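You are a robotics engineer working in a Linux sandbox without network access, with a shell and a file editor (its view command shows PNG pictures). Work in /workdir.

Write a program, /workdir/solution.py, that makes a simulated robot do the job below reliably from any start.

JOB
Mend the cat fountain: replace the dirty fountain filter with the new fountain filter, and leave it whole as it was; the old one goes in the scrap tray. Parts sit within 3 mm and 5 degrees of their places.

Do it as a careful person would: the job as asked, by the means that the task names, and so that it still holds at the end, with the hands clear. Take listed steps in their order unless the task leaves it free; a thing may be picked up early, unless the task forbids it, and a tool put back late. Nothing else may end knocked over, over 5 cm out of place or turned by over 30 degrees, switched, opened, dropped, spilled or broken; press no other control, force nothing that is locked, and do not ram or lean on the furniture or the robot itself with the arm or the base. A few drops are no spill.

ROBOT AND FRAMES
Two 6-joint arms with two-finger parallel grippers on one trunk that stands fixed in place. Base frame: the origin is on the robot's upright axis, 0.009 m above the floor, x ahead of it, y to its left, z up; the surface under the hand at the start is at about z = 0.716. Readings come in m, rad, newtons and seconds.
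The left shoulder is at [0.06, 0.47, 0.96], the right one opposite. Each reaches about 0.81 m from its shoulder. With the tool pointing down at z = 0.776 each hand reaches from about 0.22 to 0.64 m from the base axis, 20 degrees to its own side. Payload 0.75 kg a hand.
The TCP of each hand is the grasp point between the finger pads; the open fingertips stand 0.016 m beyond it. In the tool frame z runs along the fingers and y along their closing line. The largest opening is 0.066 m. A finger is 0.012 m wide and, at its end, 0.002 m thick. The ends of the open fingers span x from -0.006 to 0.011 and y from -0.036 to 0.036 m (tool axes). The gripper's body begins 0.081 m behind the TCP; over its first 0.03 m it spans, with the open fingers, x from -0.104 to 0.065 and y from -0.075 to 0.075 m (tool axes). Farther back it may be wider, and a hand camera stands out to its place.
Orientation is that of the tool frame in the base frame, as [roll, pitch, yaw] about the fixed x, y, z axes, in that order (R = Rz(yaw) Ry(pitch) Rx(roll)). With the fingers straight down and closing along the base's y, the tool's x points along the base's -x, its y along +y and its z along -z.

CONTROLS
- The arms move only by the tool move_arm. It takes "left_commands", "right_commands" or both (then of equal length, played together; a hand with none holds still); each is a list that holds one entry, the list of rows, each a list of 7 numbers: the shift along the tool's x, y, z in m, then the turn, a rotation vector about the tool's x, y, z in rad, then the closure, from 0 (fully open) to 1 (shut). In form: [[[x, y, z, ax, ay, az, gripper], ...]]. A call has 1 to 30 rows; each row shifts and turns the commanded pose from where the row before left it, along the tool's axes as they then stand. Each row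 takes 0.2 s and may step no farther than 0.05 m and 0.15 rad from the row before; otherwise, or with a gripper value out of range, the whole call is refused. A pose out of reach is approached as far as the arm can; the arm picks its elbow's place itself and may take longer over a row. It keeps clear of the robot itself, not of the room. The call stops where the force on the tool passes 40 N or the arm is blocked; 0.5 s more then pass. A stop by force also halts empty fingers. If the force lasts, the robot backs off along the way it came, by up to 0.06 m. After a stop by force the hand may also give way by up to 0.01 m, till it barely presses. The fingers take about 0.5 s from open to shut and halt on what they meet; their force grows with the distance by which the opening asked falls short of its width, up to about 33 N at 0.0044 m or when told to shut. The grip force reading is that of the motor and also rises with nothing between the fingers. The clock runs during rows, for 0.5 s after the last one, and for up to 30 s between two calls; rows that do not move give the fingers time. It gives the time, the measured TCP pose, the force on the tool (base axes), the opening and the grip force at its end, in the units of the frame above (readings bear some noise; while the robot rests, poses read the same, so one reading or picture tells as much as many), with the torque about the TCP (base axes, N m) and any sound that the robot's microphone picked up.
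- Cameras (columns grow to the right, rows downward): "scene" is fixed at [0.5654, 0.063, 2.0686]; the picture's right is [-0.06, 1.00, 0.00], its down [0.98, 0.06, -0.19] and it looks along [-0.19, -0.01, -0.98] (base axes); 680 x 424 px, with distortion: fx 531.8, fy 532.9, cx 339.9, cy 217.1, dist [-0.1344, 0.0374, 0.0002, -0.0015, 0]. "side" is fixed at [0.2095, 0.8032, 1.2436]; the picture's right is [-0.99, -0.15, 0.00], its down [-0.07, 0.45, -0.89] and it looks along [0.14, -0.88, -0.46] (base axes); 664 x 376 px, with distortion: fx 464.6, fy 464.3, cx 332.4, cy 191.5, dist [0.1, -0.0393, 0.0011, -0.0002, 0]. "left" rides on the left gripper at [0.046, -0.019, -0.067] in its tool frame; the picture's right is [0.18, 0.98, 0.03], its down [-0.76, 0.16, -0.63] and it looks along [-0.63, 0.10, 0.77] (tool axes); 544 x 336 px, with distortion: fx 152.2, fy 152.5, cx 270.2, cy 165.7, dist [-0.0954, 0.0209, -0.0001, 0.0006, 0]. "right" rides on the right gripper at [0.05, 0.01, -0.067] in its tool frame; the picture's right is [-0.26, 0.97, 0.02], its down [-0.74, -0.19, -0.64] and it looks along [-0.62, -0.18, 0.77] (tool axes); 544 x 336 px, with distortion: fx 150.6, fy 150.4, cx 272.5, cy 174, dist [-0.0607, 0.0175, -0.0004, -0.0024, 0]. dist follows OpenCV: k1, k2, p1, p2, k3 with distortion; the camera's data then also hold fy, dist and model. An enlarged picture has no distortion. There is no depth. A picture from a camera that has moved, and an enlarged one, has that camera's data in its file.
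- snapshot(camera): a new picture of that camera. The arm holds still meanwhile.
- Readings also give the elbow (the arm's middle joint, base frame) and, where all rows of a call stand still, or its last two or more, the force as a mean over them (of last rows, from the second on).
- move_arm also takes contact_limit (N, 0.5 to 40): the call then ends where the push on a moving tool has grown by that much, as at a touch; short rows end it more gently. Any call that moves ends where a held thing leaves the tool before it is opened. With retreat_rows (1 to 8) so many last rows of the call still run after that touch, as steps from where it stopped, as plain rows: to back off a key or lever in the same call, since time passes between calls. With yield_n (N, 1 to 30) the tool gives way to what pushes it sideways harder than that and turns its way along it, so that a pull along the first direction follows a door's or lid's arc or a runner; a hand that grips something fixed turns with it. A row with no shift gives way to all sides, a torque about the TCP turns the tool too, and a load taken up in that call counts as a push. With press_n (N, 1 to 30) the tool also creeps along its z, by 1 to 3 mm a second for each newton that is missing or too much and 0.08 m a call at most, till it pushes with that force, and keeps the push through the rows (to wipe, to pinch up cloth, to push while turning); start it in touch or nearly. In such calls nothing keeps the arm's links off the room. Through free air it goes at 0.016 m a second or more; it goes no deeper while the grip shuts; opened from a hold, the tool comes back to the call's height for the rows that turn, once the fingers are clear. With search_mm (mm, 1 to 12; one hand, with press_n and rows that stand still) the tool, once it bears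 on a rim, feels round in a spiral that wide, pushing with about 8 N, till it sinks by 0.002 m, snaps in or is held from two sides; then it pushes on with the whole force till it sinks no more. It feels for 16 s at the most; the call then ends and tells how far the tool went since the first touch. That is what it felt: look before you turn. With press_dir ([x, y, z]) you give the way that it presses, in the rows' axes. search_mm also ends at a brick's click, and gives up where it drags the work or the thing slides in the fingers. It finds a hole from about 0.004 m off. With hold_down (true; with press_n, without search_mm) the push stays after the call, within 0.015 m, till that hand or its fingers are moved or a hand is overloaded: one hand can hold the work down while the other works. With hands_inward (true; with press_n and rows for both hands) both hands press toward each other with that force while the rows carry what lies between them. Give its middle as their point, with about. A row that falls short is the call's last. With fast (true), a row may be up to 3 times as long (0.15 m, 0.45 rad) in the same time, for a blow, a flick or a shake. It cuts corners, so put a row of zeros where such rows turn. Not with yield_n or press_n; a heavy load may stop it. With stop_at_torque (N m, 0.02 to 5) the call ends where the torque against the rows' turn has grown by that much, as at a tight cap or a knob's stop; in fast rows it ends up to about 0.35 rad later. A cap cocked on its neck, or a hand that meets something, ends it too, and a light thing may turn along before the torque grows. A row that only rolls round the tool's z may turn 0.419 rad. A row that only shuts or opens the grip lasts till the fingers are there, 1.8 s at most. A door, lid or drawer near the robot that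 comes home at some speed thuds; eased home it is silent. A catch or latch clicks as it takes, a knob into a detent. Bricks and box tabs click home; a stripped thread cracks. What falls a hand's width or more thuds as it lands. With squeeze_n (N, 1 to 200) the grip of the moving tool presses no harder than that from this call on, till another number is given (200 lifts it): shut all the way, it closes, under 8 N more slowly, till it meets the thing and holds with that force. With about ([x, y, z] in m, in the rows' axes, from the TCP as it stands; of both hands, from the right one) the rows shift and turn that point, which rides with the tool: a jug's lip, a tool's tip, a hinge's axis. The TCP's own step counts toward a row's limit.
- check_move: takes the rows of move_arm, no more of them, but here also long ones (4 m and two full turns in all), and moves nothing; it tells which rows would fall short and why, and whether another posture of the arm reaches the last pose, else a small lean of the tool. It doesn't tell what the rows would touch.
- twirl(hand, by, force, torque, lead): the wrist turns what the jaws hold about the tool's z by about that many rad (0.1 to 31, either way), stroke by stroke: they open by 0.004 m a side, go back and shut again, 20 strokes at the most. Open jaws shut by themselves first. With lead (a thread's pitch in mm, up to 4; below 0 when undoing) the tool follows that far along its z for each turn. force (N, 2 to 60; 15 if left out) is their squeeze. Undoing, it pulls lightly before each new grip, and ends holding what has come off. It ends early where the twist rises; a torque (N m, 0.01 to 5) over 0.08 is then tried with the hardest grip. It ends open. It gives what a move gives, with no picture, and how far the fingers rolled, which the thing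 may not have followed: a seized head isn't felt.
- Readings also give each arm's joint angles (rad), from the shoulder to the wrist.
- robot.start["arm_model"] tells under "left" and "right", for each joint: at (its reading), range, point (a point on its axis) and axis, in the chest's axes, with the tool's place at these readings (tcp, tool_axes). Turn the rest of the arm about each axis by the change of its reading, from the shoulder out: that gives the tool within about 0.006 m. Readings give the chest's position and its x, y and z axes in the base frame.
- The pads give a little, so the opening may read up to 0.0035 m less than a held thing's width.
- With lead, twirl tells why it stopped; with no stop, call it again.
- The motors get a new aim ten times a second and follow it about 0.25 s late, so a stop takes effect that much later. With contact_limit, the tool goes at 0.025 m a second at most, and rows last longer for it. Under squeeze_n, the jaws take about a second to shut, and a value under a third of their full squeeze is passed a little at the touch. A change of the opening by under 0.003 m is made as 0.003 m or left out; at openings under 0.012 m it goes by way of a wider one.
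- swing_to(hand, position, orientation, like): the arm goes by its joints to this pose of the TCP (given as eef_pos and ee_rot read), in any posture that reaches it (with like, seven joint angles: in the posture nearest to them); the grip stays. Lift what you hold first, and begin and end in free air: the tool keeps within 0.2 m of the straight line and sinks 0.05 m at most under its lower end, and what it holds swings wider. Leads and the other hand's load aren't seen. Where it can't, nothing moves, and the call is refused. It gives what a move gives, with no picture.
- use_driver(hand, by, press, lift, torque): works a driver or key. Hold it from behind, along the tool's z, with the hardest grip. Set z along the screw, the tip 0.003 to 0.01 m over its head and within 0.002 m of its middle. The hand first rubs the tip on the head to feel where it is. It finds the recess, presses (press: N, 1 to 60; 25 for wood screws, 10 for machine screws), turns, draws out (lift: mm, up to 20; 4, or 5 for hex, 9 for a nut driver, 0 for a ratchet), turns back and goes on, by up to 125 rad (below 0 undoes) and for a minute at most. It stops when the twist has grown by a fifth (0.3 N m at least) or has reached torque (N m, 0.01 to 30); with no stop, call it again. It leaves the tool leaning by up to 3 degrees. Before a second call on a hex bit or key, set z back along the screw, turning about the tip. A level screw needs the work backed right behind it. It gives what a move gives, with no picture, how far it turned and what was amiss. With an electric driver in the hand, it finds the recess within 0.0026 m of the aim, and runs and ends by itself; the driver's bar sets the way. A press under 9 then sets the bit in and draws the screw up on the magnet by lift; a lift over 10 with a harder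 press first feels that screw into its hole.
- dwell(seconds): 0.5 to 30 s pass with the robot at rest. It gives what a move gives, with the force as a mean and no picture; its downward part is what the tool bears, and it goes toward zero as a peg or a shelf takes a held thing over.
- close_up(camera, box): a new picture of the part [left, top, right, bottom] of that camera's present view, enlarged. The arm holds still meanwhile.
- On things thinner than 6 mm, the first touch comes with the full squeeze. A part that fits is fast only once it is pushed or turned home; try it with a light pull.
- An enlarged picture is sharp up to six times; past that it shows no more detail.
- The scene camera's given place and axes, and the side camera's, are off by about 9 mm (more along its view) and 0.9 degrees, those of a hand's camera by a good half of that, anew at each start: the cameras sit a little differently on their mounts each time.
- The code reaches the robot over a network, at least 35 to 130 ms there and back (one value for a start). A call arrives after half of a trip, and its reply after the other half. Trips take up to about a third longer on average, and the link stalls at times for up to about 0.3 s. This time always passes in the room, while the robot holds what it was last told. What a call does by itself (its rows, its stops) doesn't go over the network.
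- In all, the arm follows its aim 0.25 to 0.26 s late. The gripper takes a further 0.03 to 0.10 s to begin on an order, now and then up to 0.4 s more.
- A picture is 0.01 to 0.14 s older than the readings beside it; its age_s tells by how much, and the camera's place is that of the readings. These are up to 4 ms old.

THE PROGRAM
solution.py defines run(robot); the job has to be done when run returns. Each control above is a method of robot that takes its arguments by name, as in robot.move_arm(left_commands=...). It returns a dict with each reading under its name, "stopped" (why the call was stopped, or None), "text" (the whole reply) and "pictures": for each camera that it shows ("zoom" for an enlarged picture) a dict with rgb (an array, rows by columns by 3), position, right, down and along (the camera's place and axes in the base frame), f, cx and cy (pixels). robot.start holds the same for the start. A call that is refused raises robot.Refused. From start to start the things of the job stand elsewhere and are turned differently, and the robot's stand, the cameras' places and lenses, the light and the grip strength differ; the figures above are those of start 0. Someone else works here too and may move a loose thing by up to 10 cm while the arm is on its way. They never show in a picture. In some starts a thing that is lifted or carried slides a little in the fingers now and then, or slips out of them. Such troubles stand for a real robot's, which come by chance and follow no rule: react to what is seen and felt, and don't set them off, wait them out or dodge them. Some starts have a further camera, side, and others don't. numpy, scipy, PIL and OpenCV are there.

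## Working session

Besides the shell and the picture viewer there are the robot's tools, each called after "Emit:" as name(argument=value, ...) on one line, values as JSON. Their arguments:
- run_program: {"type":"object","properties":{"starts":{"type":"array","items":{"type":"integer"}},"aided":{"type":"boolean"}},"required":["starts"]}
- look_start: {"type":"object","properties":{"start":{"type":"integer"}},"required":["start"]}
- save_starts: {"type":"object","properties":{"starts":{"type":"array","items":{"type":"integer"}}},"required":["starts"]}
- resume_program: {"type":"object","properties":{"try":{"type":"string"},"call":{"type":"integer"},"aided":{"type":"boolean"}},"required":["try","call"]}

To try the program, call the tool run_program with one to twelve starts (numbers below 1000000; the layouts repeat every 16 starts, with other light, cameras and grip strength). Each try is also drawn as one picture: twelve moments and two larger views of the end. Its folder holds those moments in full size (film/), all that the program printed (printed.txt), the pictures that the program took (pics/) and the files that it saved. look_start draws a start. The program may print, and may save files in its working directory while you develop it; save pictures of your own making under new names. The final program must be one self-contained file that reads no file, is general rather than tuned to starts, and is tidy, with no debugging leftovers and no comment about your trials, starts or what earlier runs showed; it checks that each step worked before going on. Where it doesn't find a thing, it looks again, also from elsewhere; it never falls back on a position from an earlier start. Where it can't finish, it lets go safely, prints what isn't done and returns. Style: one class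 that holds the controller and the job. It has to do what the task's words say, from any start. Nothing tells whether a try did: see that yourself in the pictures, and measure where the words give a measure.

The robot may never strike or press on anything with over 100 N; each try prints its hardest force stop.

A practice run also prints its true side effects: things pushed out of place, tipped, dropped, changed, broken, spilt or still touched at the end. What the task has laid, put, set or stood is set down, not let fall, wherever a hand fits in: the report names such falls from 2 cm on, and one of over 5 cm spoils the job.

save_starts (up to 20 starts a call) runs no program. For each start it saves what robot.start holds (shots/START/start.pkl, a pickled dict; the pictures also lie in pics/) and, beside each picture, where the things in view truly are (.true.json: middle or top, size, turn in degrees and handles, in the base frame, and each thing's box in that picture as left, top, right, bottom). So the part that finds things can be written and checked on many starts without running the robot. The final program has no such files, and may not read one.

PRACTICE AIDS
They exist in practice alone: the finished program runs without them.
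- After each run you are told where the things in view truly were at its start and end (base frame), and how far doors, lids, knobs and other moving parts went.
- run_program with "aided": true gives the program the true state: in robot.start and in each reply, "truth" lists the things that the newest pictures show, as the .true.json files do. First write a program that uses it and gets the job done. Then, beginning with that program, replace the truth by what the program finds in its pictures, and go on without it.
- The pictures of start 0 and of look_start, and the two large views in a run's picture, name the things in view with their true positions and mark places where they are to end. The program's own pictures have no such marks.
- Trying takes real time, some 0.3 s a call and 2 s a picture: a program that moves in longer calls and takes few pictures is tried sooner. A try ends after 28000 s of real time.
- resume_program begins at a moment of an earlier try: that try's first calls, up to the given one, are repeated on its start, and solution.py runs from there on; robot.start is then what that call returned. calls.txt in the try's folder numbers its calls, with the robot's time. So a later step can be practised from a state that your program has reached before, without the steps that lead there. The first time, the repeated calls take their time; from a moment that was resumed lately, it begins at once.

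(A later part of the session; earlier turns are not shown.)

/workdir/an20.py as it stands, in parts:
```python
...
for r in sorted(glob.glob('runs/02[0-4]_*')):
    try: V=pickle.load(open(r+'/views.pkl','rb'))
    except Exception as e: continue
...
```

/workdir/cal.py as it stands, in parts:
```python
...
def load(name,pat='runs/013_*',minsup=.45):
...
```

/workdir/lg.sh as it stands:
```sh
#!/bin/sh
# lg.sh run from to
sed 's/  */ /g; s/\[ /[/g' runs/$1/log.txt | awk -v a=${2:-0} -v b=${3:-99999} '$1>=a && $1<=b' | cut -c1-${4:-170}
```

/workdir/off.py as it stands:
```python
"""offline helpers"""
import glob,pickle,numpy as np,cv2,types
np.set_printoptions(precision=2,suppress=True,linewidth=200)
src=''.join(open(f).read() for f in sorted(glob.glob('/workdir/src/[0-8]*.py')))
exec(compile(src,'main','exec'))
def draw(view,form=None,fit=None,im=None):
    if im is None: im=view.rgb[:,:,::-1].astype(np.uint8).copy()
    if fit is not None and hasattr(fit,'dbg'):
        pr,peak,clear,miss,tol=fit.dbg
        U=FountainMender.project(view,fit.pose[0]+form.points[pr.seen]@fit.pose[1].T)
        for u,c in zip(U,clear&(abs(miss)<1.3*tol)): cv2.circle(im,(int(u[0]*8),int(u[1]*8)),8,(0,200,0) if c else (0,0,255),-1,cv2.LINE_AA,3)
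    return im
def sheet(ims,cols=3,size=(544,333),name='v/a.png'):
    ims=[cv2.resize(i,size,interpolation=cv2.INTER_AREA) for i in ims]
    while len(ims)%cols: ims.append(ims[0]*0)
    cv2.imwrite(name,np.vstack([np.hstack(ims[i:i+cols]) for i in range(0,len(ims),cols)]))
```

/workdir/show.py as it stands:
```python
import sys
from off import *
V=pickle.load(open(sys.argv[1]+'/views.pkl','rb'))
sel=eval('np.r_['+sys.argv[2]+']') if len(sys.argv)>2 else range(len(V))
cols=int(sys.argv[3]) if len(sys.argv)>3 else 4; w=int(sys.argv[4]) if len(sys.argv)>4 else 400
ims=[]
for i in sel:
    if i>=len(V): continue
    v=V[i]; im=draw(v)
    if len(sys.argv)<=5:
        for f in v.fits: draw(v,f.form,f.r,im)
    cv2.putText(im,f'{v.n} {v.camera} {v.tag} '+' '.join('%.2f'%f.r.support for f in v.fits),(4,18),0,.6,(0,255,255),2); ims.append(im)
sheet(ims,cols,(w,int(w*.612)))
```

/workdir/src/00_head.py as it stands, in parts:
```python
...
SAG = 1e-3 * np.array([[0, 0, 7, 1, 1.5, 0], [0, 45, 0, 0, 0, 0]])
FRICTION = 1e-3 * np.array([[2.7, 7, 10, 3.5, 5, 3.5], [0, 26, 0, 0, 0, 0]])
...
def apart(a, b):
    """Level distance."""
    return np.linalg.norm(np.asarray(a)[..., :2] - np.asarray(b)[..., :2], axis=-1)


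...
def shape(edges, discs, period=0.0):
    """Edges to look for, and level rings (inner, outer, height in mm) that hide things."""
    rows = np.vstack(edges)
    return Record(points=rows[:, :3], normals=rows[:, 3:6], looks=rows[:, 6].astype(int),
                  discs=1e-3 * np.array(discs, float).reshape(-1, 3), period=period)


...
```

```bash
cd /workdir && for r in 3 4 5 8 9 13; do echo "== $r"; ./lg.sh 025_start$r | grep -E "DROP|TRUE|MISHAP|FIND.*(True|tilt [1-9])" | grep -v slipped | cut -c1-80 | tr '\n' ';'; echo; done; tail -5 runs/025_start5/printed.txt; cat > drops.py <<'E'
import sys
from off import *
ims=[]
for r in sorted(glob.glob('runs/'+sys.argv[1]+'_*')):
    try: V=pickle.load(open(r+'/views.pkl','rb'))
    except Exception: continue
    for v in V:
        if v.tag=='DROP':
            im=draw(v); h=im.shape[0]; w=im.shape[1]; im=im[:,max(0,(w-h)//2):(w+h)//2].copy(); cv2.putText(im,f'{r[14:]}:{v.n}',(4,30),0,1,(0,255,255),2); ims.append(im)
sheet(ims,6,(260,260))
E
python drops.py 025
```

```text
== 3
91.8 DROP flower spout 0 at [420.8 1.3 841. ];94.5 TRUE 25 [397. 228. 714.] 166;126.8 FIND flower spout views 30 39 0.77 [387.2 233.5 716.3] tilt 12 False;192.6 DROP cover 0 at [421.6 -0.9 807.9];195.1 TRUE 60 [426. -1. 790.] 0;208.0 FIND cover views 61 62 0.83 [422.3 -2. 783.5] tilt 0 True;273.6 DROP dirty filter 0 at [422.9 2.9 814.9];276.7 TRUE 87 [425. -1. 761.] 0;289.4 FIND dirty filter views 96 97 0.86 [423.4 -2.6 750.1] tilt 0 True;363.9 DROP new filter 0 at [334.8 189.4 766.9];366.6 TRUE 117 [341. 187. 721.] 0;488.1 DROP cover 0 at [357.3 427.1 784.4];491.0 TRUE 160 [352. 427. 721.] 0;620.3 DROP flower spout 0 at [475.5 294.9 808.2];622.9 TRUE 214 [480. 295. 721.] 180;698.2 MISHAP stopped in row 4 (left hand): the force on the tool passed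 its limi;711.6 FIND flower spout views 245 246 0.85 [410. -2. 826.1] tilt 0 True;743.5 MISHAP the fountain is not seen as it should be;765.0 FIND flower spout views 261 262 0.86 [407.1 -1.2 831.1] tilt 0 True;789.6 MISHAP the fountain is not seen as it should be;808.9 FIND flower spout views 275 276 0.84 [406.7 -1.3 831.6] tilt 0 True;832.8 MISHAP the fountain is not seen as it should be;851.1 FIND flower spout views 289 290 0.88 [406.9 -1.1 831.4] tilt 0 True;876.4 MISHAP the fountain is not seen as it should be;
== 4
87.6 DROP flower spout 0 at [426.2 -13.3 857.5];90.3 TRUE 24 [283. -678. -10.] 166;139.1 FIND flower spout views 29 46 0.61 [537. -185.9 738.6] tilt 49 False;145.0 MISHAP no hand has a clear way with the flower spout;184.9 FIND flower spout views 56 73 0.62 [534.3 -171. 738.6] tilt 49 False;190.7 MISHAP no hand has a clear way with the flower spout;231.8 FIND flower spout views 83 100 0.61 [537.1 -189.9 738.6] tilt 49 False;237.6 MISHAP no hand has a clear way with the flower spout;279.1 FIND flower spout views 110 127 0.60 [538.2 -194.6 738.6] tilt 49 False;284.7 MISHAP no hand has a clear way with the flower spout;323.9 FIND flower spout views 137 154 0.63 [526.9 -188.6 738.6] tilt 49 False;338.2 MISHAP the flower spout is not seen as it should be;
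== 5

== 8
86.4 DROP flower spout 0 at [411. -27. 864.6];89.0 TRUE 24 [409. -25. 828.] 0;101.6 FIND flower spout views 29 30 1.00 [414.6 -25.6 848.4] tilt 0 True;207.9 DROP cover 0 at [416.7 -18.5 839.1];210.9 TRUE 51 [409. -25. 800.] 0;220.8 FIND cover views 52 53 0.87 [411.7 -26.8 804.7] tilt 0 True;298.6 DROP dirty filter 0 at [410.5 -30.5 858.8];301.3 TRUE 78 [407. -24. 771.] 0;310.8 FIND dirty filter views 87 88 0.86 [408.5 -25.5 768. ] tilt 0 True;347.1 FIND dirty filter views 106 107 0.88 [408.5 -24.2 768.3] tilt 0 True;429.5 MISHAP the new filter is not seen as it should be;469.9 DROP new filter 0 at [252.1 129.7 822.8];473.1 TRUE 146 [255. 114. 731.] 0;645.0 DROP cover 0 at [513.2 189.6 853.1];648.5 TRUE 209 [515. 187. 731.] 0;849.8 DROP flower spout 0 at [321.1 -242.6 860.3];852.5 TRUE 270 [317. -244. 731.] 0;
== 9
84.3 DROP flower spout 0 at [455.7 -3.9 869.6];87.0 TRUE 24 [453. -5. 829.] 0;100.8 FIND flower spout views 29 30 1.00 [450.1 -5. 852.3] tilt 0 True;206.4 DROP cover 0 at [455.3 -2.7 835.4];209.4 TRUE 51 [454. -5. 802.] 0;218.8 FIND cover views 52 53 0.80 [454.5 -5. 807.4] tilt 0 True;293.5 DROP dirty filter 0 at [459.1 -10. 866.8];296.1 TRUE 77 [454. -4. 773.] 0;305.3 FIND dirty filter views 86 87 0.88 [454.5 -3.2 773.5] tilt 0 True;384.6 DROP new filter 0 at [497.5 267.2 782.5];387.2 TRUE 107 [495. 262. 733.] 0;491.4 DROP cover 0 at [500.4 457.7 860. ];494.0 TRUE 146 [495. 456. 733.] 0;530.0 MISHAP the cover is not seen as it should be;606.1 MISHAP the left hand does not get to its place;787.6 MISHAP the left hand does not get to its place;797.8 FIND cover views 270 271 0.87 [464.3 -20.9 812.7] tilt 0 True;823.8 MISHAP the left hand does not get to its place;836.2 FIND cover views 292 293 0.88 [464.5 -20.9 812.2] tilt 0 True;907.7 MISHAP the left hand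 does not get to its place;
== 13
84.7 DROP flower spout 0 at [356.9 -5.7 858.2];87.3 TRUE 24 [359. -4. 830.] 0;99.1 FIND flower spout views 29 30 1.00 [359.6 -10. 853.2] tilt 0 True;191.3 DROP cover 0 at [355.9 -5.3 847.3];193.9 TRUE 54 [359. -5. 803.] 0;206.1 FIND cover views 55 56 0.84 [357.3 -7.1 801.8] tilt 0 True;274.8 DROP dirty filter 0 at [358.1 -1.1 841.5];277.4 TRUE 82 [358. -5. 774.] 0;289.1 FIND dirty filter views 91 92 0.90 [355.7 -6. 765.7] tilt 0 True;369.4 DROP new filter 0 at [517.2 185.7 797.6];372.2 TRUE 111 [507. 186. 734.] 0;488.2 DROP cover 0 at [362.5 385.5 808.4];490.8 TRUE 154 [356. 387. 734.] 0;654.9 DROP flower spout 0 at [315.3 182.1 833.8];657.3 TRUE 217 [305. 127. 714.] 51;667.6 FIND flower spout views 222 223 0.69 [304.3 136.9 739.2] tilt 48 False;687.4 MISHAP the left hand does not get to its place;699.2 FIND flower spout views 239 241 0.68 [304.2 137. 739.3] tilt 48 False;716.1 MISHAP the left hand cannot reach [0.3 0.1 0.8];728.8 FIND flower spout views 253 254 0.78 [304.7 137. 739.3] tilt 48 False;745.5 MISHAP the left hand cannot reach [0.3 0.1 0.8];758.4 FIND flower spout views 266 267 0.85 [304.8 137. 739.3] tilt 48 False;
Mishap: stopped in row 2 (left hand): the force on the tool passed its limit at 43 N (the readings are from after the stop); the commanded pose is now the measured one.
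Mishap: stopped in row 1 (left hand): the force on the tool passed its limit at 60 N (the readings are from after the stop); the commanded pose is now the measured one.
Mishap: the left hand does not get to its place.
Mishap: the left hand does not get to its place.
Mishap: the left hand does not get to its place.sed: can't read runs/025_start5/log.txt: No such file or directory
```

View /workdir/v/a.png

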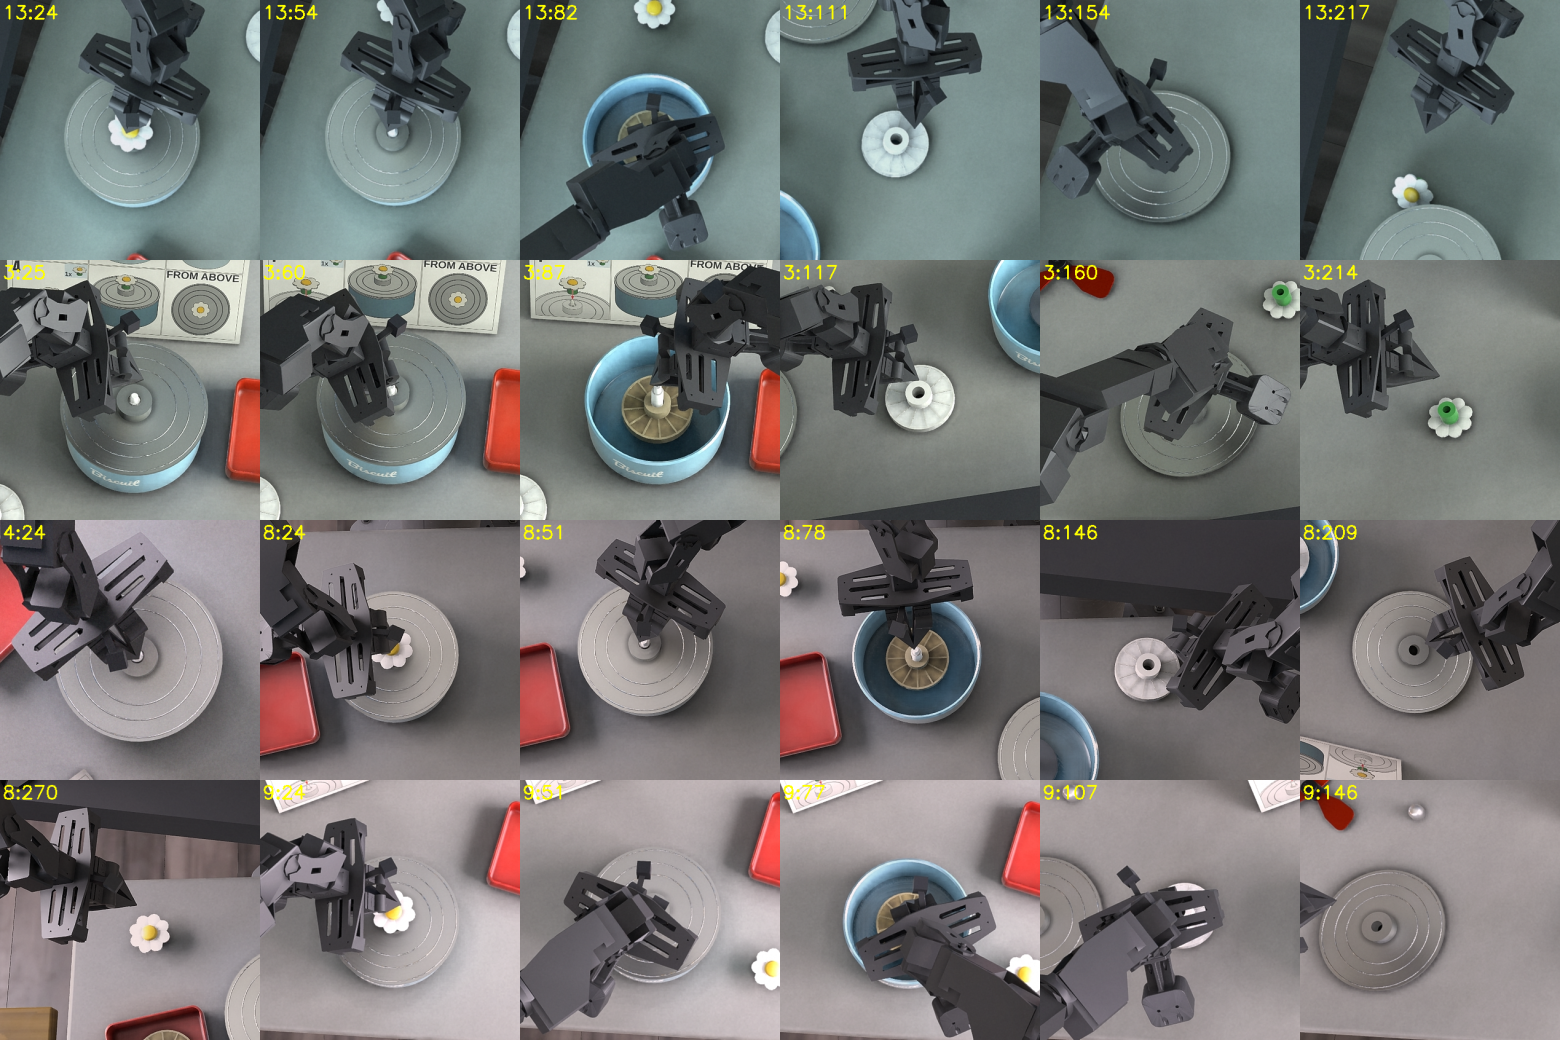

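```bash
cd /workdir && ls runs/025_start5; tail -8 runs/025_start5/calls.txt | cut -c1-200; ./lg.sh 025_start9 535 612 170 | grep -v travel
```

```text
calls.txt
film
film.png
pics
printed.txt
solution.py
622 766.7 s move_arm
623 773.3 s move_arm
624 774.5 s move_arm
625 775.5 s move_arm
626 775.7 s close_up
627 775.8 s close_up
628 776.1 s close_up
629 776.3 s close_up
541.7 jaws r w 65.5 0.1 moved [0. 0. 0.] F [10.2 -1.7 4.7] 
541.7 FIND cover views 163 164 0.93 [544.5 411.4 738.1] tilt 0 False
541.7 FIND fountain views 165 166 0.80 [455. -4.9 738.1] tilt 0 False
541.7 FIND scrap tray views 167 168 1.00 [552.3 -218.5 738.1] tilt 0 False
541.7 FIND flower spout views 169 170 1.00 [380.5 -161.5 738.1] tilt 0 False
541.7 FIND dirty filter views 171 172 0.98 [555.8 -220. 738.1] tilt 0 False
541.7 PLAN cover left cost 7.4 [24. -36.9 -64.5] [455. -4.9 807.1]
548.2 jaws l w 66.1 0.1 moved [0. 0. 0.] F [9.3 1.9 4.8] 
557.9 see 176 FILLED 0.86/0.89 FILLED 0.87/0.89 FILLED 0.86/0.89 d [3.1 0.2 -2.7] skew [1.8 -3.3]
562.2 see 177 COVER 0.85/0.96 COVER 0.85/0.95 COVER 0.87/0.96 d [0.2 0.6 -2. ] skew [2.6 -0.9]
565.5 mv l by [-1.1 3.1 -121. ] err [-0.6 0.2 -0.9] 0.5 F [2.6 -0.3 5.4] w 66.1 
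565.5 see 178 COVER 0.87/0.84 COVER 0.89/0.83 COVER 0.90/0.83 d [0.9 1.8 -0.8] skew [2.5 -0.9]
567.2 mv l by [1.5 1.6 -29.9] err [1.3 0.5 1.5] 0.5 F [-11.4 -0.1 6.4] w 66.1 
567.2 see 179 COVER 0.93/0.79 COVER 0.93/0.79 d [0.2 -0. -0.1] skew [2.5 -0.9]
568.6 jaws l w 41.0 32.9 moved [1. 0.4 0. ] F [-7.4 -0.9 5.5] 
571.8 mv l by [0. 0. 139.5] err [-0.7 -2.7 -2.1] 0.6 F [-0.4 -0.3 -10.4] w 41.0 
571.8 load 180 0.90/0.71 grip-pad [-1.6 -0.3 1. ] turn [0.2 0.4 0.1]
576.3 mv l by [-85.8 -415.4 -1.5] err [-0.4 -0.2 -6.4] 1.0 F [-17. 19. -4.] w 41.0 
576.3 load 181 0.86/0.71 grip-pad [-1.8 -0.3 1.1] turn [-0.1 0.3 -0. ]
577.7 mv l by [4.6 3.8 -13.2] err [5. 3. -2.2] 0.6 F [2.9 -3.8 4.1] w 41.0 
579.1 load 182 0.84/0.71 grip-pad [-1.8 -0.2 1.1] turn [0.1 -0. 0. ]
579.1 tip 183 1.39 d [-1.8 0.1] off [0.4 -3.2 38.4]
580.5 mv l by [3.6 6.9 5.4] err [2.8 0.8 -6.1] 0.6 F [18.7 -19.7 -5.2] w 41.0 
581.9 load 184 0.86/0.71 grip-pad [-1.7 -0.2 1.2] turn [-0. -0. -0.]
581.9 tip 185 1.23 d [-0.4 0.1] off [0.2 -1. 34.3]
583.3 mv l by [3.9 4.9 9.5] err [-1. 3.9 -8.8] 1.8 F [10.9 -10.3 -7.6] w 41.0 
584.7 load 186 0.83/0.71 grip-pad [-1.7 -0.2 1.1] turn [-0. 0.1 -0. ]
584.7 tip 187 1.27 d [0.3 -0.4] off [-0.4 -0.5 34.7]
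589.1 tip 188 1.34 d [-0.3 -0.1] off [-0.5 -1.5 24.7]
589.1 IN [-0.5 -1.5 24.7] [0. 0. 0.]
591.3 HEIGHT [0.6 -2.7 22.2]
592.5 mv l by [0. 0. 15.8] err [1.8 -2.1 -1.3] 0.1 F [0.1 -0.1 -9.9] w 41.0 [0. 0. 0.] 
593.5 mv l by [2.2 9. 7.2] err [-0.8 -1.1 -4. ] 0.5 F [18. -19. -6.7] w 41.0 
595.0 load 189 0.83/0.71 grip-pad [-1.7 -0.2 1. ] turn [-0. -0.1 -0. ]
595.0 tip 190 1.24 d [0.8 -0.5] off [2.1 -1. 38.5]
596.3 mv l by [2.6 5.5 5.4] err [-1.6 0.8 -6.2] 1.0 F [2.5 -4. -9.3] w 41.0 
597.8 load 191 0.81/0.71 grip-pad [-1.8 -0.2 1.1] turn [0. 0. 0.]
597.8 tip 192 1.33 d [-0.1 -0. ] off [3.2 -1.1 38.5]
599.1 mv l by [1.6 5.5 5.5] err [1.1 2. -4.4] 0.4 F [4.1 -3.8 -9.4] w 41.0 
600.5 load 193 0.81/0.71 grip-pad [-1.7 -0.2 1. ] turn [-0. -0.1 -0. ]
600.5 tip 194 1.31 d [0.1 0.5] off [-0.2 -0.9 35.6]
601.9 mv l by [4.7 5.6 8.2] err [-0.4 0.1 -3.1] 0.6 F [4.9 -5.5 -8.8] w 41.0 
603.3 load 195 0.82/0.71 grip-pad [-1.8 -0.2 1. ] turn [-0. 0. -0.]
603.3 tip 196 1.37 d [-0.1 -0.4] off [2.5 -0.9 35.5]
604.7 mv l by [2.1 5.4 8.4] err [-1.4 -0.8 -5.4] 0.5 F [-0.2 -0.3 -9.5] w 41.0 
606.1 load 197 0.83/0.71 grip-pad [-1.7 -0.2 1.1] turn [-0. -0. -0.]
606.1 tip 198 1.35 d [0.1 0. ] off [3.5 -2.2 38.4]
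606.1 MISHAP the left hand does not get to its place
607.5 jaws r w 65.5 0.0 moved [0. 0. 0.] F [10.5 -1.1 4.3] 
607.5 PLAN cover left cost 8.1 [24. -60.1 -48.9] [525. 650. 738.1]
608.9 mv l by [0. 0. 29.5] err [3.6 -3.4 -2.5] 0.2 F [1.4 -1.7 -10.6] w 41.0 
608.9 load 199 0.86/0.71 grip-pad [-1.7 -0.3 1.1] turn [-0. 0. -0.]
```

```bash
cd /workdir && cat > an21.py <<'E'
import sys
from off import *
np.set_printoptions(precision=1)
raw,arms=pickle.load(open(f'runs/{sys.argv[1]}/raw.pkl','rb'))
t0,t1=float(sys.argv[2]),float(sys.argv[3]); q0=None
for n,aim,q,r in raw:
    if t0<=r['time']<=t1:
        if q0 is None: q0=q; print(q.round(2).tolist())
        print('%.1f'%r['time'],n[0],'aim',(aim-q0)*1e3,'q',(q-q0)*1e3,'lag',(q-aim)*1e3)
print(arms['left'].trim*1e3); print(arms['right'].trim*1e3)
E
python an21.py 025_start9 576 607 | sed 's/  */ /g; s/\[ /[/g'
```

```text
[0.81, 0.75, 1.03, 0.22, 1.01, 2.76]
576.3 l aim [3.2 -27.2 11.6 1.9 -11.7 -5.7] q [0. 0. 0. 0. 0. 0.] lag [-3.2 27.2 -11.6 -1.9 11.7 5.7]
577.7 l aim [-18.7 -9.1 48.2 -3.3 -61.3 -34. ] q [-16.1 19.5 15.4 -5.8 -35.3 -22.4] lag [2.6 28.6 -32.8 -2.6 26. 11.6]
579.1 l aim [5. -4.5 63.5 18.7 -85. -37.8] q [4. 25.1 29.1 9.5 -59.2 -24.3] lag [-1. 29.5 -34.4 -9.1 25.8 13.6]
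580.5 l aim [-13.1 -56.1 70.1 -0.6 -80.9 -16.1] q [-9.3 21.2 36.6 -1.6 -59.7 -11.7] lag [3.8 77.3 -33.5 -1.1 21.2 4.3]
581.9 l aim [5.1 -10.1 85. 17.7 -104.4 -35.7] q [4.4 22.5 46.5 4. -72.6 -17.6] lag [-0.7 32.6 -38.4 -13.7 31.8 18.1]
583.3 l aim [-9.3 -62. 81.7 -1.7 -71. -15.5] q [-7.2 17.4 47.3 -7.5 -46.2 -7. ] lag [2.1 79.4 -34.4 -5.8 24.7 8.5]
584.7 l aim [4.9 -16. 93.3 18.3 -110.6 -36.6] q [3.3 17.7 55.9 9.5 -80.8 -22.1] lag [-1.6 33.7 -37.4 -8.7 29.8 14.5]
586.0 l aim [4.9 -12.4 97.2 19.7 -117.8 -38.9] q [5. 17.9 61. 9.9 -90.6 -23. ] lag [0. 30.4 -36.2 -9.8 27.2 15.8]
587.1 l aim [4.9 -8.8 101. 21.2 -125. -41.2] q [5.3 22.9 61.1 9.8 -96. -21.7] lag [0.4 31.7 -39.9 -11.4 28.9 19.5]
588.1 l aim [4.9 -5.2 104.6 22.6 -132.1 -43.5] q [5.3 25.2 67.2 12.1 -103.8 -26.5] lag [0.4 30.4 -37.4 -10.5 28.3 16.9]
589.1 l aim [4.9 -1.4 108.1 24.1 -139.1 -45.8] q [5.6 29.1 70.7 13.4 -111. -28.4] lag [0.7 30.5 -37.5 -10.7 28.1 17.4]
590.3 l aim [4.9 2.4 111.5 25.6 -146.1 -48.1] q [6.3 32.7 73.1 14.7 -116.8 -30.6] lag [1.3 30.2 -38.4 -10.9 29.3 17.5]
591.3 l aim [4.9 6.3 114.8 27.1 -153. -50.4] q [4.5 32.4 75.9 20.2 -127.2 -35.9] lag [-0.4 26.1 -38.9 -7. 25.8 14.6]
592.5 l aim [4.5 -54.8 59.6 17.6 -97.5 -31.8] q [4.8 27. 34.8 10.8 -80.1 -22. ] lag [0.3 81.8 -24.8 -6.7 17.4 9.7]
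593.5 l aim [-7.7 -65.4 81. 0. -73.2 -18.2] q [-3.3 13.8 43.3 -2.2 -59.2 -10.3] lag [4.4 79.2 -37.8 -2.2 14. 7.9]
595.0 l aim [4.8 -18.4 91.7 13.7 -112.8 -34.2] q [2.8 16.5 47.9 3.8 -82.9 -19.1] lag [-2. 34.9 -43.8 -9.8 29.9 15.2]
596.3 l aim [-9.1 -67.3 77.5 -0.9 -78. -19.3] q [-4.2 16.3 44.6 -5.6 -56.4 -12.1] lag [4.9 83.6 -32.9 -4.6 21.6 7.1]
597.8 l aim [4.7 -16.1 88.2 14.1 -115.1 -34.8] q [2.5 16.6 48.3 2.1 -87.3 -18.6] lag [-2.2 32.7 -39.8 -12. 27.8 16.2]
599.1 l aim [-9.6 -71.1 77.4 0.1 -81.8 -18.5] q [-9.7 11.5 49.6 0.2 -65.3 -18.5] lag [-0.1 82.6 -27.8 0.2 16.4 -0. ]
600.5 l aim [5.1 -16.1 87.9 15.3 -113.8 -35.1] q [5.4 19.8 48.6 1.3 -77.2 -16.1] lag [0.2 36. -39.3 -14. 36.5 19. ]
601.9 l aim [-7.1 -73.1 81.6 -1.9 -85.6 -16.2] q [-5.2 11. 45.8 -5.2 -61. -8.5] lag [1.9 84.1 -35.8 -3.3 24.6 7.7]
603.3 l aim [2.7 -18.1 92.2 18.2 -120.3 -39.2] q [1.8 21.6 48.5 6.2 -87. -20.5] lag [-0.9 39.7 -43.8 -12. 33.3 18.6]
604.7 l aim [-6.7 -71.4 78.2 -1.6 -87.6 -17.7] q [-2.8 14.4 47.7 -2.8 -66.6 -13.3] lag [3.9 85.8 -30.5 -1.2 21. 4.4]
606.1 l aim [3.8 -16.4 88.8 16.1 -118. -37.8] q [2.7 17.9 47.4 4.5 -91.1 -21.1] lag [-1.1 34.3 -41.5 -11.6 26.9 16.8]
[[0. 0. 0. 0. 0. 0. ]
 [0.6 15.9 -20.8 2.8 14.7 -10.2]
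 [4.9 20.8 -20.1 10.6 11. -4.2]]
[[0. 0. 0. 0. 0. 0.]
 [-0. 0. -0. 0. -0. -0.]
 [0. 0. -0. -0. 0. 0.]]
```

```bash
cd /workdir && ./lg.sh 025_start9 612 910 120 | grep -E "PLAN|tip|HEIGHT|MISHAP|PROUD|LANDED" | cut -c1-62 | tr '\n' ';'
```

```text
630.3 LANDED [1.9 -5.5 -3. ];645.6 PLAN cover left cost 10.1 [24. 40.5 -14.5] [455.2 -5.4 8;682.6 tip 223 0.81 d [-1.9 -1. ] off [4.8 -4.5 35. ];685.7 tip 225 1.13 d [0.2 0.1] off [4. -3. 33.5];688.5 tip 227 1.22 d [-0.2 0.1] off [1.4 -3.3 32.3];691.5 tip 229 1.17 d [0.3 -0. ] off [1.8 -3. 32.3];694.5 tip 231 1.27 d [-0.4 0. ] off [2. -3. 34.];697.3 tip 233 1.30 d [0.1 0.4] off [1.6 -1.8 35.5];700.0 tip 235 1.11 d [0.1 0.1] off [0.9 -2.1 34.6];701.4 tip 236 1.28 d [-0.2 -0.2] off [1.6 -3.4 34.8];701.4 HEIGHT [1.6 -3.4 34.8];705.3 tip 238 1.25 d [-0. -0.2] off [0. -3.1 37.8];708.1 tip 240 1.32 d [0.2 0.3] off [1.8 -2.3 38.9];710.9 tip 242 1.33 d [-0.1 -0. ] off [1. -2.6 37.7];713.7 tip 244 1.28 d [0.1 0.1] off [1.8 -1.7 37.3];716.6 tip 246 1.34 d [0. 0.] off [0.7 -2.2 37.7];719.4 tip 248 1.26 d [0.2 -0.2] off [1.2 -1.3 37.3];723.9 tip 249 1.38 d [-0.4 -0.4] off [0.4 -1. 24.8];731.9 HEIGHT [0.7 -0.7 7.2];735.9 PROUD 9.0;759.2 PROUD 7.3;778.0 PROUD 11.4;787.6 MISHAP the left hand does not get to its place;797.8 PLAN cover left cost 9.0 [32. -90.7 -90.7] [461.1 -19.3 ;823.8 MISHAP the left hand does not get to its place;836.2 PLAN cover left cost 10.3 [32. -20.6 -24.9] [461.3 -19.2;868.5 tip 318 1.13 d [1.3 1. ] off [0.2 -2.2 39.7];871.5 tip 320 0.99 d [0.1 0.1] off [2.1 -3.1 36. ];874.3 tip 322 1.24 d [0.2 -0.3] off [2.1 -2.3 37.5];877.1 tip 324 1.20 d [-0.5 0. ] off [0.5 -2.4 33.2];880.1 tip 326 1.10 d [0.4 0.1] off [2.3 -2.5 36. ];882.9 tip 328 1.16 d [-0.2 0.1] off [1.3 -2.6 37.3];885.6 tip 330 1.03 d [0.2 0.2] off [1.8 -3.3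 36. ];890.0 tip 331 1.05 d [-0.7 -0.5] off [2.5 -3.7 25.7];895.3 HEIGHT [2.8 -3.7 15.2];899.1 tip 333 1.36 d [2.6 -2.1] off [-1.4 -0.3 38.1];902.1 tip 335 1.30 d [0.3 -0.4] off [0.1 -1.9 37.9];904.9 tip 337 1.16 d [-0. 0.1] off [1.7 -2.5 37.7];907.7 tip 339 1.13 d [0.3 -0.2] off [1.6 -2.6 38.5];907.7 MISHAP the left hand does not get to its place;909.1 PLAN cover left cost 6.5 [32. -20. 49.4] [475. 225. 738.;
```

```bash
cd /workdir && cat > an22.py <<'E'
import sys
from off import *
np.set_printoptions(precision=0)
raw,arms=pickle.load(open(f'runs/{sys.argv[1]}/raw.pkl','rb'))
t0,t1=float(sys.argv[2]),float(sys.argv[3]); last={}; tl=-99
for n,aim,q,r in raw:
    if n in last and t0<=r['time']<=t1 and n==sys.argv[4] and r['time']>tl+float(sys.argv[5]):
        tl=r['time']; lever=apart(r[n+'_eef_pos'],arms[n].shoulder); way=np.sign(aim-last[n])
        res=q-aim-(SAG[0]+SAG[1]*lever-way*(FRICTION[0]+FRICTION[1]*lever))
        print('%.0f'%r['time'],'r %.2f w %.0f'%(lever,r[n+'_gripper_width']*1e3),'res',(res*1e3).round().astype(int),[l[:150] for l in r['text'].split('\n') if not l.startswith(('right','chest','left','time'))] or '')
    last[n]=aim
E
python an22.py 025_start9 0 640 left 7 | sed 's/  */ /g; s/\[ /[/g' | tr '\n' ';'
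```

```text
7 r 0.22 w 66 res [3 -12 -10 3 -5 -7] ;40 r 0.60 w 66 res [1 2 -3 -4 -3 -1] ;64 r 0.62 w 66 res [-1 -3 -4 -3 -9 -7] ;84 r 0.61 w 53 res [-3 3 -3 0 -2 -4] ;99 r 0.22 w 66 res [6 2 0 -6 0 7] ;116 r 0.22 w 50 res [3 12 -9 -1 -4 5] ;124 r 0.55 w 50 res [0 4 -8 -5 -1 4] ;132 r 0.58 w 50 res [-3 2 5 1 -7 -3] ;148 r 0.58 w 50 res [-2 -54 -22 12 6 4] ;159 r 0.22 w 50 res [-3 -1 2 1 0 1] ;194 r 0.21 w 66 res [0 8 -6 0 -4 5] ;202 r 0.61 w 66 res [2 8 -5 -4 3 2] ;211 r 0.61 w 66 res [-1 26 -5 -2 6 6] ;226 r 0.22 w 66 res [12 12 -11 -6 -3 7] ;235 r 0.61 w 66 res [-1 7 -11 3 3 -5] ;242 r 0.61 w 38 res [-2 12 -11 -10 8 8] ;251 r 0.43 w 38 res [2 5 -3 -14 3 9] ;258 r 0.43 w 38 res [1 7 -21 -14 8 10] ;266 r 0.43 w 66 res [-3 0 13 -7 1 8] ;278 r 0.22 w 66 res [3 -18 -5 -5 7 5] ;297 r 0.22 w 66 res [7 -6 -12 -3 1 9] ;366 r 0.22 w 66 res [6 -6 -12 -3 2 8] ;375 r 0.48 w 66 res [-3 -30 6 6 -2 -11] ;383 r 0.48 w 31 res [0 -19 -6 -2 4 5] ;390 r 0.48 w 66 res [1 -1 -2 4 -2 -5] ;403 r 0.21 w 66 res [8 9 -18 -4 10 2] ;413 r 0.61 w 66 res [0 8 -13 -3 9 2] ;421 r 0.48 w 66 res [-1 -2 -1 -9 1 6] ;429 r 0.61 w 29 res [0 4 -7 -8 12 4] ;436 r 0.61 w 29 res [0 -2 3 -3 4 2] ;444 r 0.61 w 29 res [-1 -1 11 -1 -5 -1] ;451 r 0.61 w 29 res [-2 1 4 -3 1 5] ;458 r 0.61 w 29 res [-3 7 0 -1 1 2] ;466 r 0.61 w 29 res [-2 13 -6 -4 3 6] ;474 r 0.61 w 66 res [2 17 -28 -5 17 4] ;483 r 0.43 w 66 res [8 -31 -4 -7 -3 11] ;491 r 0.43 w 38 res [12 2 -4 -15 -2 12] ;505 r 0.22 w 66 res [17 -12 -11 -10 7 25] ;513 r 0.22 w 66 res [19 1 -21 -6 1 28] ;522 r 0.61 w 66 res [4 12 -22 -10 7 15] ;530 r 0.44 w 66 res [8 -2 14 -13 -9 21] ;541 r 0.22 w 66 res [25 8 -16 -8 9 26] ;548 r 0.22 w 66 res [22 21 -26 -4 6 26] ;558 r 0.61 w 66 res [-2 22 -39 -2 20 -1] ;566 r 0.48 w 66 res [10 6 -6 -20 -5 24] ;576 r 0.61 w 41 res [0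 23 -29 -6 15 9] ;585 r 0.61 w 41 res [1 29 -34 -6 23 11] ;592 r 0.62 w 41 res [-2 31 -42 -11 21 13] ;600 r 0.61 w 41 res [3 31 -36 -12 30 16] ;609 r 0.62 w 41 res [-3 33 -45 -6 23 11] ;618 r 0.50 w 41 res [7 -2 7 -11 -7 11] ;625 r 0.49 w 41 res [9 -4 -7 -15 -12 22] ;632 r 0.50 w 66 res [5 -22 0 -9 0 18] ;
```

```bash
cd /workdir && free -m; cat /sys/fs/cgroup/memory.max /sys/fs/cgroup/memory.events 2>/dev/null; dmesg 2>/dev/null | tail -3; du -sh runs; df -h . | tail -1; ls -la runs/025_start9/*.pkl; cat runs/025_start5/printed.txt | tail -3
```

```text
               total        used        free      shared  buff/cache   available
Mem:            3984         355        2870          13         998        3628
Swap:              0           0           0
7.9G	runs
/dev/vda        252G  9.6G   72G  12% /
-rw-r--r-- 1 agent agent    782714 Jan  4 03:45 runs/025_start9/raw.pkl
-rw-r--r-- 1 agent agent 254245690 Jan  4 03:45 runs/025_start9/views.pkl
Mishap: the left hand does not get to its place.
Mishap: the left hand does not get to its place.
Mishap: the left hand does not get to its place.
```

```bash
cd /workdir && ./lg.sh 025_start13 660 800 170 | grep -v -E "travel|FIND (cover|fount|scrap|dirty)"
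```

```text
660.0 mv l by [0. 0. 42.1] err [-0.7 1.6 -2.9] 0.4 F [0.7 0.3 -9. ] w 65.8 
667.6 jaws r w 65.5 0.0 moved [0. 0. 0.] F [0.7 1.8 1.8] 
667.6 FIND flower spout views 222 223 0.69 [304.3 136.9 739.2] tilt 48 False
667.6 PLAN flower spout left cost 21.1 [44. -63.7 -106.1] [320. 200. 731.1]
672.5 jaws l w 65.8 0.0 moved [0. 0. 0.] F [-4.2 -2. -3.5] 
679.2 see 229 SPOUT 0.93/1.00 SPOUT 0.90/1.00 SPOUT 0.93/1.00 d [11.6 -7.1 12.8] skew [-2.4 1.4]
682.2 mv l by [4.8 -25.9 -115.6] err [-0.5 -1.1 -2. ] 0.8 F [-3.3 12.1 6.4] w 65.8 
682.2 see 230 SPOUT 0.67/1.00 SPOUT 0.65/1.00 SPOUT 0.68/1.00 d [-4.1 -2.2 -5.4] skew [-2.4 1.4]
683.8 mv l by [3.8 19.9 -23.4] err [-4. -5.4 4. ] 0.8 F [-3.7 -8. 13.7] w 65.0 
683.8 see 231 SPOUT 0.85/1.00 SPOUT 0.85/1.00 d [-0.8 0.1 -0.5] skew [-2.4 1.4]
685.0 mv l by [2.7 5.8 -4.5] err [-3.3 -5.8 5. ] 1.0 F [-3.7 -7. 18.9] w 64.7 
685.0 see 232 SPOUT 0.87/1.00 SPOUT 0.88/1.00 d [0. -0.1 0.1] skew [-2.4 1.4]
686.2 mv l by [3.2 5.8 -4.8] err [-3.4 -5.6 4.8] 1.3 F [-5.6 -8. 20.1] w 64.7 
686.2 see 233 SPOUT 0.85/1.00 SPOUT 0.85/1.00 d [-0.1 -0. 0.1] skew [-2.4 1.4]
687.4 mv l by [3.2 5.6 -4.8] err [-2.7 -5.7 5. ] 0.7 F [-13. 12.7 19.1] w 65.5 
687.4 see 234 SPOUT 0.89/1.00 SPOUT 0.87/1.00 d [0.1 -0. -0.1] skew [-2.4 1.4]
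687.4 MISHAP the left hand does not get to its place
688.6 jaws l w 65.5 0.1 moved [0. 0. 0.] F [-13.6 12.6 19.6] 
690.6 mv l by [0. 0. 135.9] err [-0.6 0.1 -2.6] 0.4 F [0.2 -1. -9.5] w 65.8 
699.2 jaws r w 65.5 0.0 moved [0. 0. 0.] F [-0.2 1.4 2. ] 
699.2 FIND flower spout views 239 241 0.68 [304.2 137. 739.3] tilt 48 False
699.2 PLAN flower spout left cost 22.2 [44. -83.7 -126.1] [320. 200. 731.1]
704.7 jaws l w 65.8 0.1 moved [0. 0. 0.] F [-1.7 -2. 1.6] 
713.1 see 247 SPOUT 0.93/1.00 SPOUT 0.91/1.00 SPOUT 0.92/1.00 d [10.1 -2.6 10.6] skew [-2.4 1.4]
716.1 mv l by [3.1 -24.4 -117.1] err [1.7 1.8 -1.4] 1.7 F [-6.5 18.8 8. ] w 65.8 
716.1 see 248 SPOUT 0.84/1.00 SPOUT 0.84/1.00 SPOUT 0.83/1.00 d [-2.8 -2.2 -5. ] skew [-2.4 1.4]
716.1 MISHAP the left hand cannot reach [0.3 0.1 0.8]
717.4 jaws l w 65.8 0.2 moved [0. 0. 0.] F [-6.7 19.1 8.4] 
719.2 mv l by [0. 0. 118.4] err [-1.1 -0.8 0.9] 0.4 F [0.8 0.1 -8.8] w 65.8 
728.8 jaws r w 65.5 0.0 moved [0. 0. 0.] F [-0.4 2.5 0.7] 
728.8 FIND flower spout views 253 254 0.78 [304.7 137. 739.3] tilt 48 False
728.8 PLAN flower spout left cost 13.7 [44. -83.7 -146.7] [300. 215. 731.1]
733.9 jaws l w 65.8 0.1 moved [0. 0. 0.] F [9.8 0.7 5.6] 
742.3 see 260 SPOUT 0.91/1.00 SPOUT 0.90/1.00 SPOUT 0.91/1.00 d [9.9 -3. 10. ] skew [-2.4 1.4]
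745.5 mv l by [1.5 -22.7 -117.9] err [0.5 0.1 0.9] 1.1 F [-5.7 14. 9.8] w 65.8 
745.5 see 261 SPOUT 0.86/1.00 SPOUT 0.85/1.00 SPOUT 0.86/1.00 d [-2.4 -2.6 -4.4] skew [-2.4 1.4]
745.5 MISHAP the left hand cannot reach [0.3 0.1 0.8]
746.8 jaws l w 65.8 0.1 moved [0.3 -0.7 -0.2] F [-3.2 8. 7.6] 
748.6 mv l by [0. 0. 116.9] err [-0.2 -1. -3.3] 0.5 F [1.3 0.1 -9.6] w 65.8 
758.4 jaws r w 65.5 0.1 moved [0. 0. 0.] F [-1.4 2. 2.8] 
758.4 FIND flower spout views 266 267 0.85 [304.8 137. 739.3] tilt 48 False
758.4 PLAN flower spout left cost 10.4 [44. -93.7 -166.1] [315. 205. 731.1]
763.3 jaws l w 65.8 0.2 moved [-0.1 0. 0. ] F [10.2 2.5 4.3] 
771.4 see 273 SPOUT 0.92/1.00 SPOUT 0.90/1.00 SPOUT 0.93/1.00 d [9.3 -1.3 10. ] skew [-2.4 1.4]
774.6 mv l by [0.8 -18.7 -121.3] err [1.9 1.8 2.3] 1.4 F [-4.5 13.5 9.3] w 65.8 
774.6 see 274 SPOUT 1.00/1.00 SPOUT 1.00/1.00 SPOUT 1.00/1.00 d [-2.8 -2.6 -4.6] skew [-2.4 1.4]
776.2 mv l by [2. 17.2 -26.6] err [-3.6 0. -2.4] 0.6 F [1.1 -2.8 5.5] w 65.8 
776.2 see 275 SPOUT 0.96/0.97 SPOUT 0.96/0.97 d [-1.1 0.5 -0.8] skew [-2.4 1.4]
777.4 mv l by [2.4 0.5 1.5] err [-0.7 0.4 -1.7] 0.2 F [7.3 -14.2 -8.6] w 65.8 
777.4 see 276 SPOUT 0.94/0.98 SPOUT 0.93/0.98 d [-0.2 -0. 0.2] skew [-2.4 1.4]
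779.3 jaws l w 52.6 32.8 moved [0. 0.5 0.4] F [1.9 -5. -2.8] 
782.5 mv l by [0. 0. 141.2] err [-0.9 -2. 0.7] 0.5 F [0.9 -0.4 -9.2] w 52.6 
782.5 load 277 1.00/0.81 grip-pad [-0. -0.1 -1.5] turn [0.1 0. 0.1]
787.3 mv l by [15.5 88.5 -15.8] err [-0.4 0.3 -2.9] 0.3 F [-14.2 7.1 0.4] w 52.6 
787.3 load 278 1.00/0.81 grip-pad [-0. -0.1 -1.5] turn [-0.2 -0.2 -0.2]
789.4 mv l by [0.4 -0.3 -80.1] err [3.5 -2. -2.1] 0.3 F [-11.3 7.9 4.8] w 52.6 
789.4 load 279 1.00/0.81 grip-pad [-0. -0.1 -1.5] turn [0. 0.2 0. ]
790.6 mv l by [-3.2 6.5 -5.1] err [-0.5 0.1 -1.7] 0.4 F [3.5 -3. 4.4] w 52.6 
```

```bash
cd /workdir && ./lg.sh 025_start3 100 180 130 | grep -E "see|load|jaws l|PLAN|FIND"; python show.py runs/025_start3 31,45,46,47 2 700 raw; rm -rf runs/00[0-9]_*/views.pkl runs/01[0-9]_*/views.pkl
```

```text
107.4 FIND fountain views 26 27 0.90 [423.6 -2.1 714. ] tilt 0 False
107.4 FIND scrap tray views 28 29 0.97 [384.3 -182.2 714. ] tilt 0 False
126.8 FIND flower spout views 30 39 0.77 [387.2 233.5 716.3] tilt 12 False
132.7 FIND new filter views 40 41 0.85 [338.1 188.5 714. ] tilt 0 False
132.7 PLAN flower spout left cost 5.1 [24. -115.8 -101.2] [485. 305. 714.]
135.5 jaws l w 66.0 0.1 moved [0.2 0.2 -0.1] F [-7.5 -3.2 -8.4] 
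142.0 see 45 SPOUT 0.85/1.00 SPOUT 0.28/1.00 SPOUT 0.85/1.00 d [-6.2 -6.1 -9.5] skew [-3.1 1.1]
145.2 see 46 SPOUT 0.80/1.00 SPOUT 0.23/1.00 SPOUT 0.80/1.00 d [1. -1.6 -0.9] skew [-3.1 1.1]
146.9 see 47 SPOUT 0.79/1.00 SPOUT 0.78/1.00 d [0.7 -0.3 -0.6] skew [-3.1 1.1]
148.1 see 48 SPOUT 0.77/1.00 SPOUT 0.77/1.00 d [-0.2 0. 0. ] skew [-3.1 1.1]
149.5 see 49 SPOUT 0.76/1.00 SPOUT 0.76/1.00 d [0. 0.1 0. ] skew [-3.1 1.1]
150.7 see 50 SPOUT 0.77/1.00 SPOUT 0.77/1.00 d [0.1 0. -0. ] skew [-3.1 1.1]
151.9 see 51 SPOUT 0.77/1.00 SPOUT 0.77/1.00 d [0.1 -0.3 -0.1] skew [-3.1 1.1]
153.1 see 52 SPOUT 0.77/0.99 SPOUT 0.77/0.99 d [0. 0. -0.] skew [-3.1 1.1]
155.0 jaws l w 53.6 32.6 moved [3.4 -2.1 -0.5] F [-2.1 11.1 26.9] 
158.5 load 53 0.49/0.85 WIDE grip-pad [-2.6 0. 5. ] turn [0. 0. 0.]
160.9 load 54 0.70/0.85 WIDE grip-pad [-1.8 -0.1 4.3] turn [2.8 -0.9 1.3]
163.4 load 55 0.67/0.84 WIDE grip-pad [-1.7 0. 4.3] turn [0.8 -1.1 0.3]
178.1 jaws l w 64.2 0.0 moved [0. 0.1 -1.2] F [-18.4 3.3 15.7] 
180.0 see 56 SPOUT 0.81/1.00 SPOUT 0.25/1.00 SPOUT 0.81/1.00 d [2. -1.2 0.5] skew [-3.3 -0.3]
180.0 PLAN cover left cost 6.0 [24. -82.4 -78.5] [360. 425. 714.]
```

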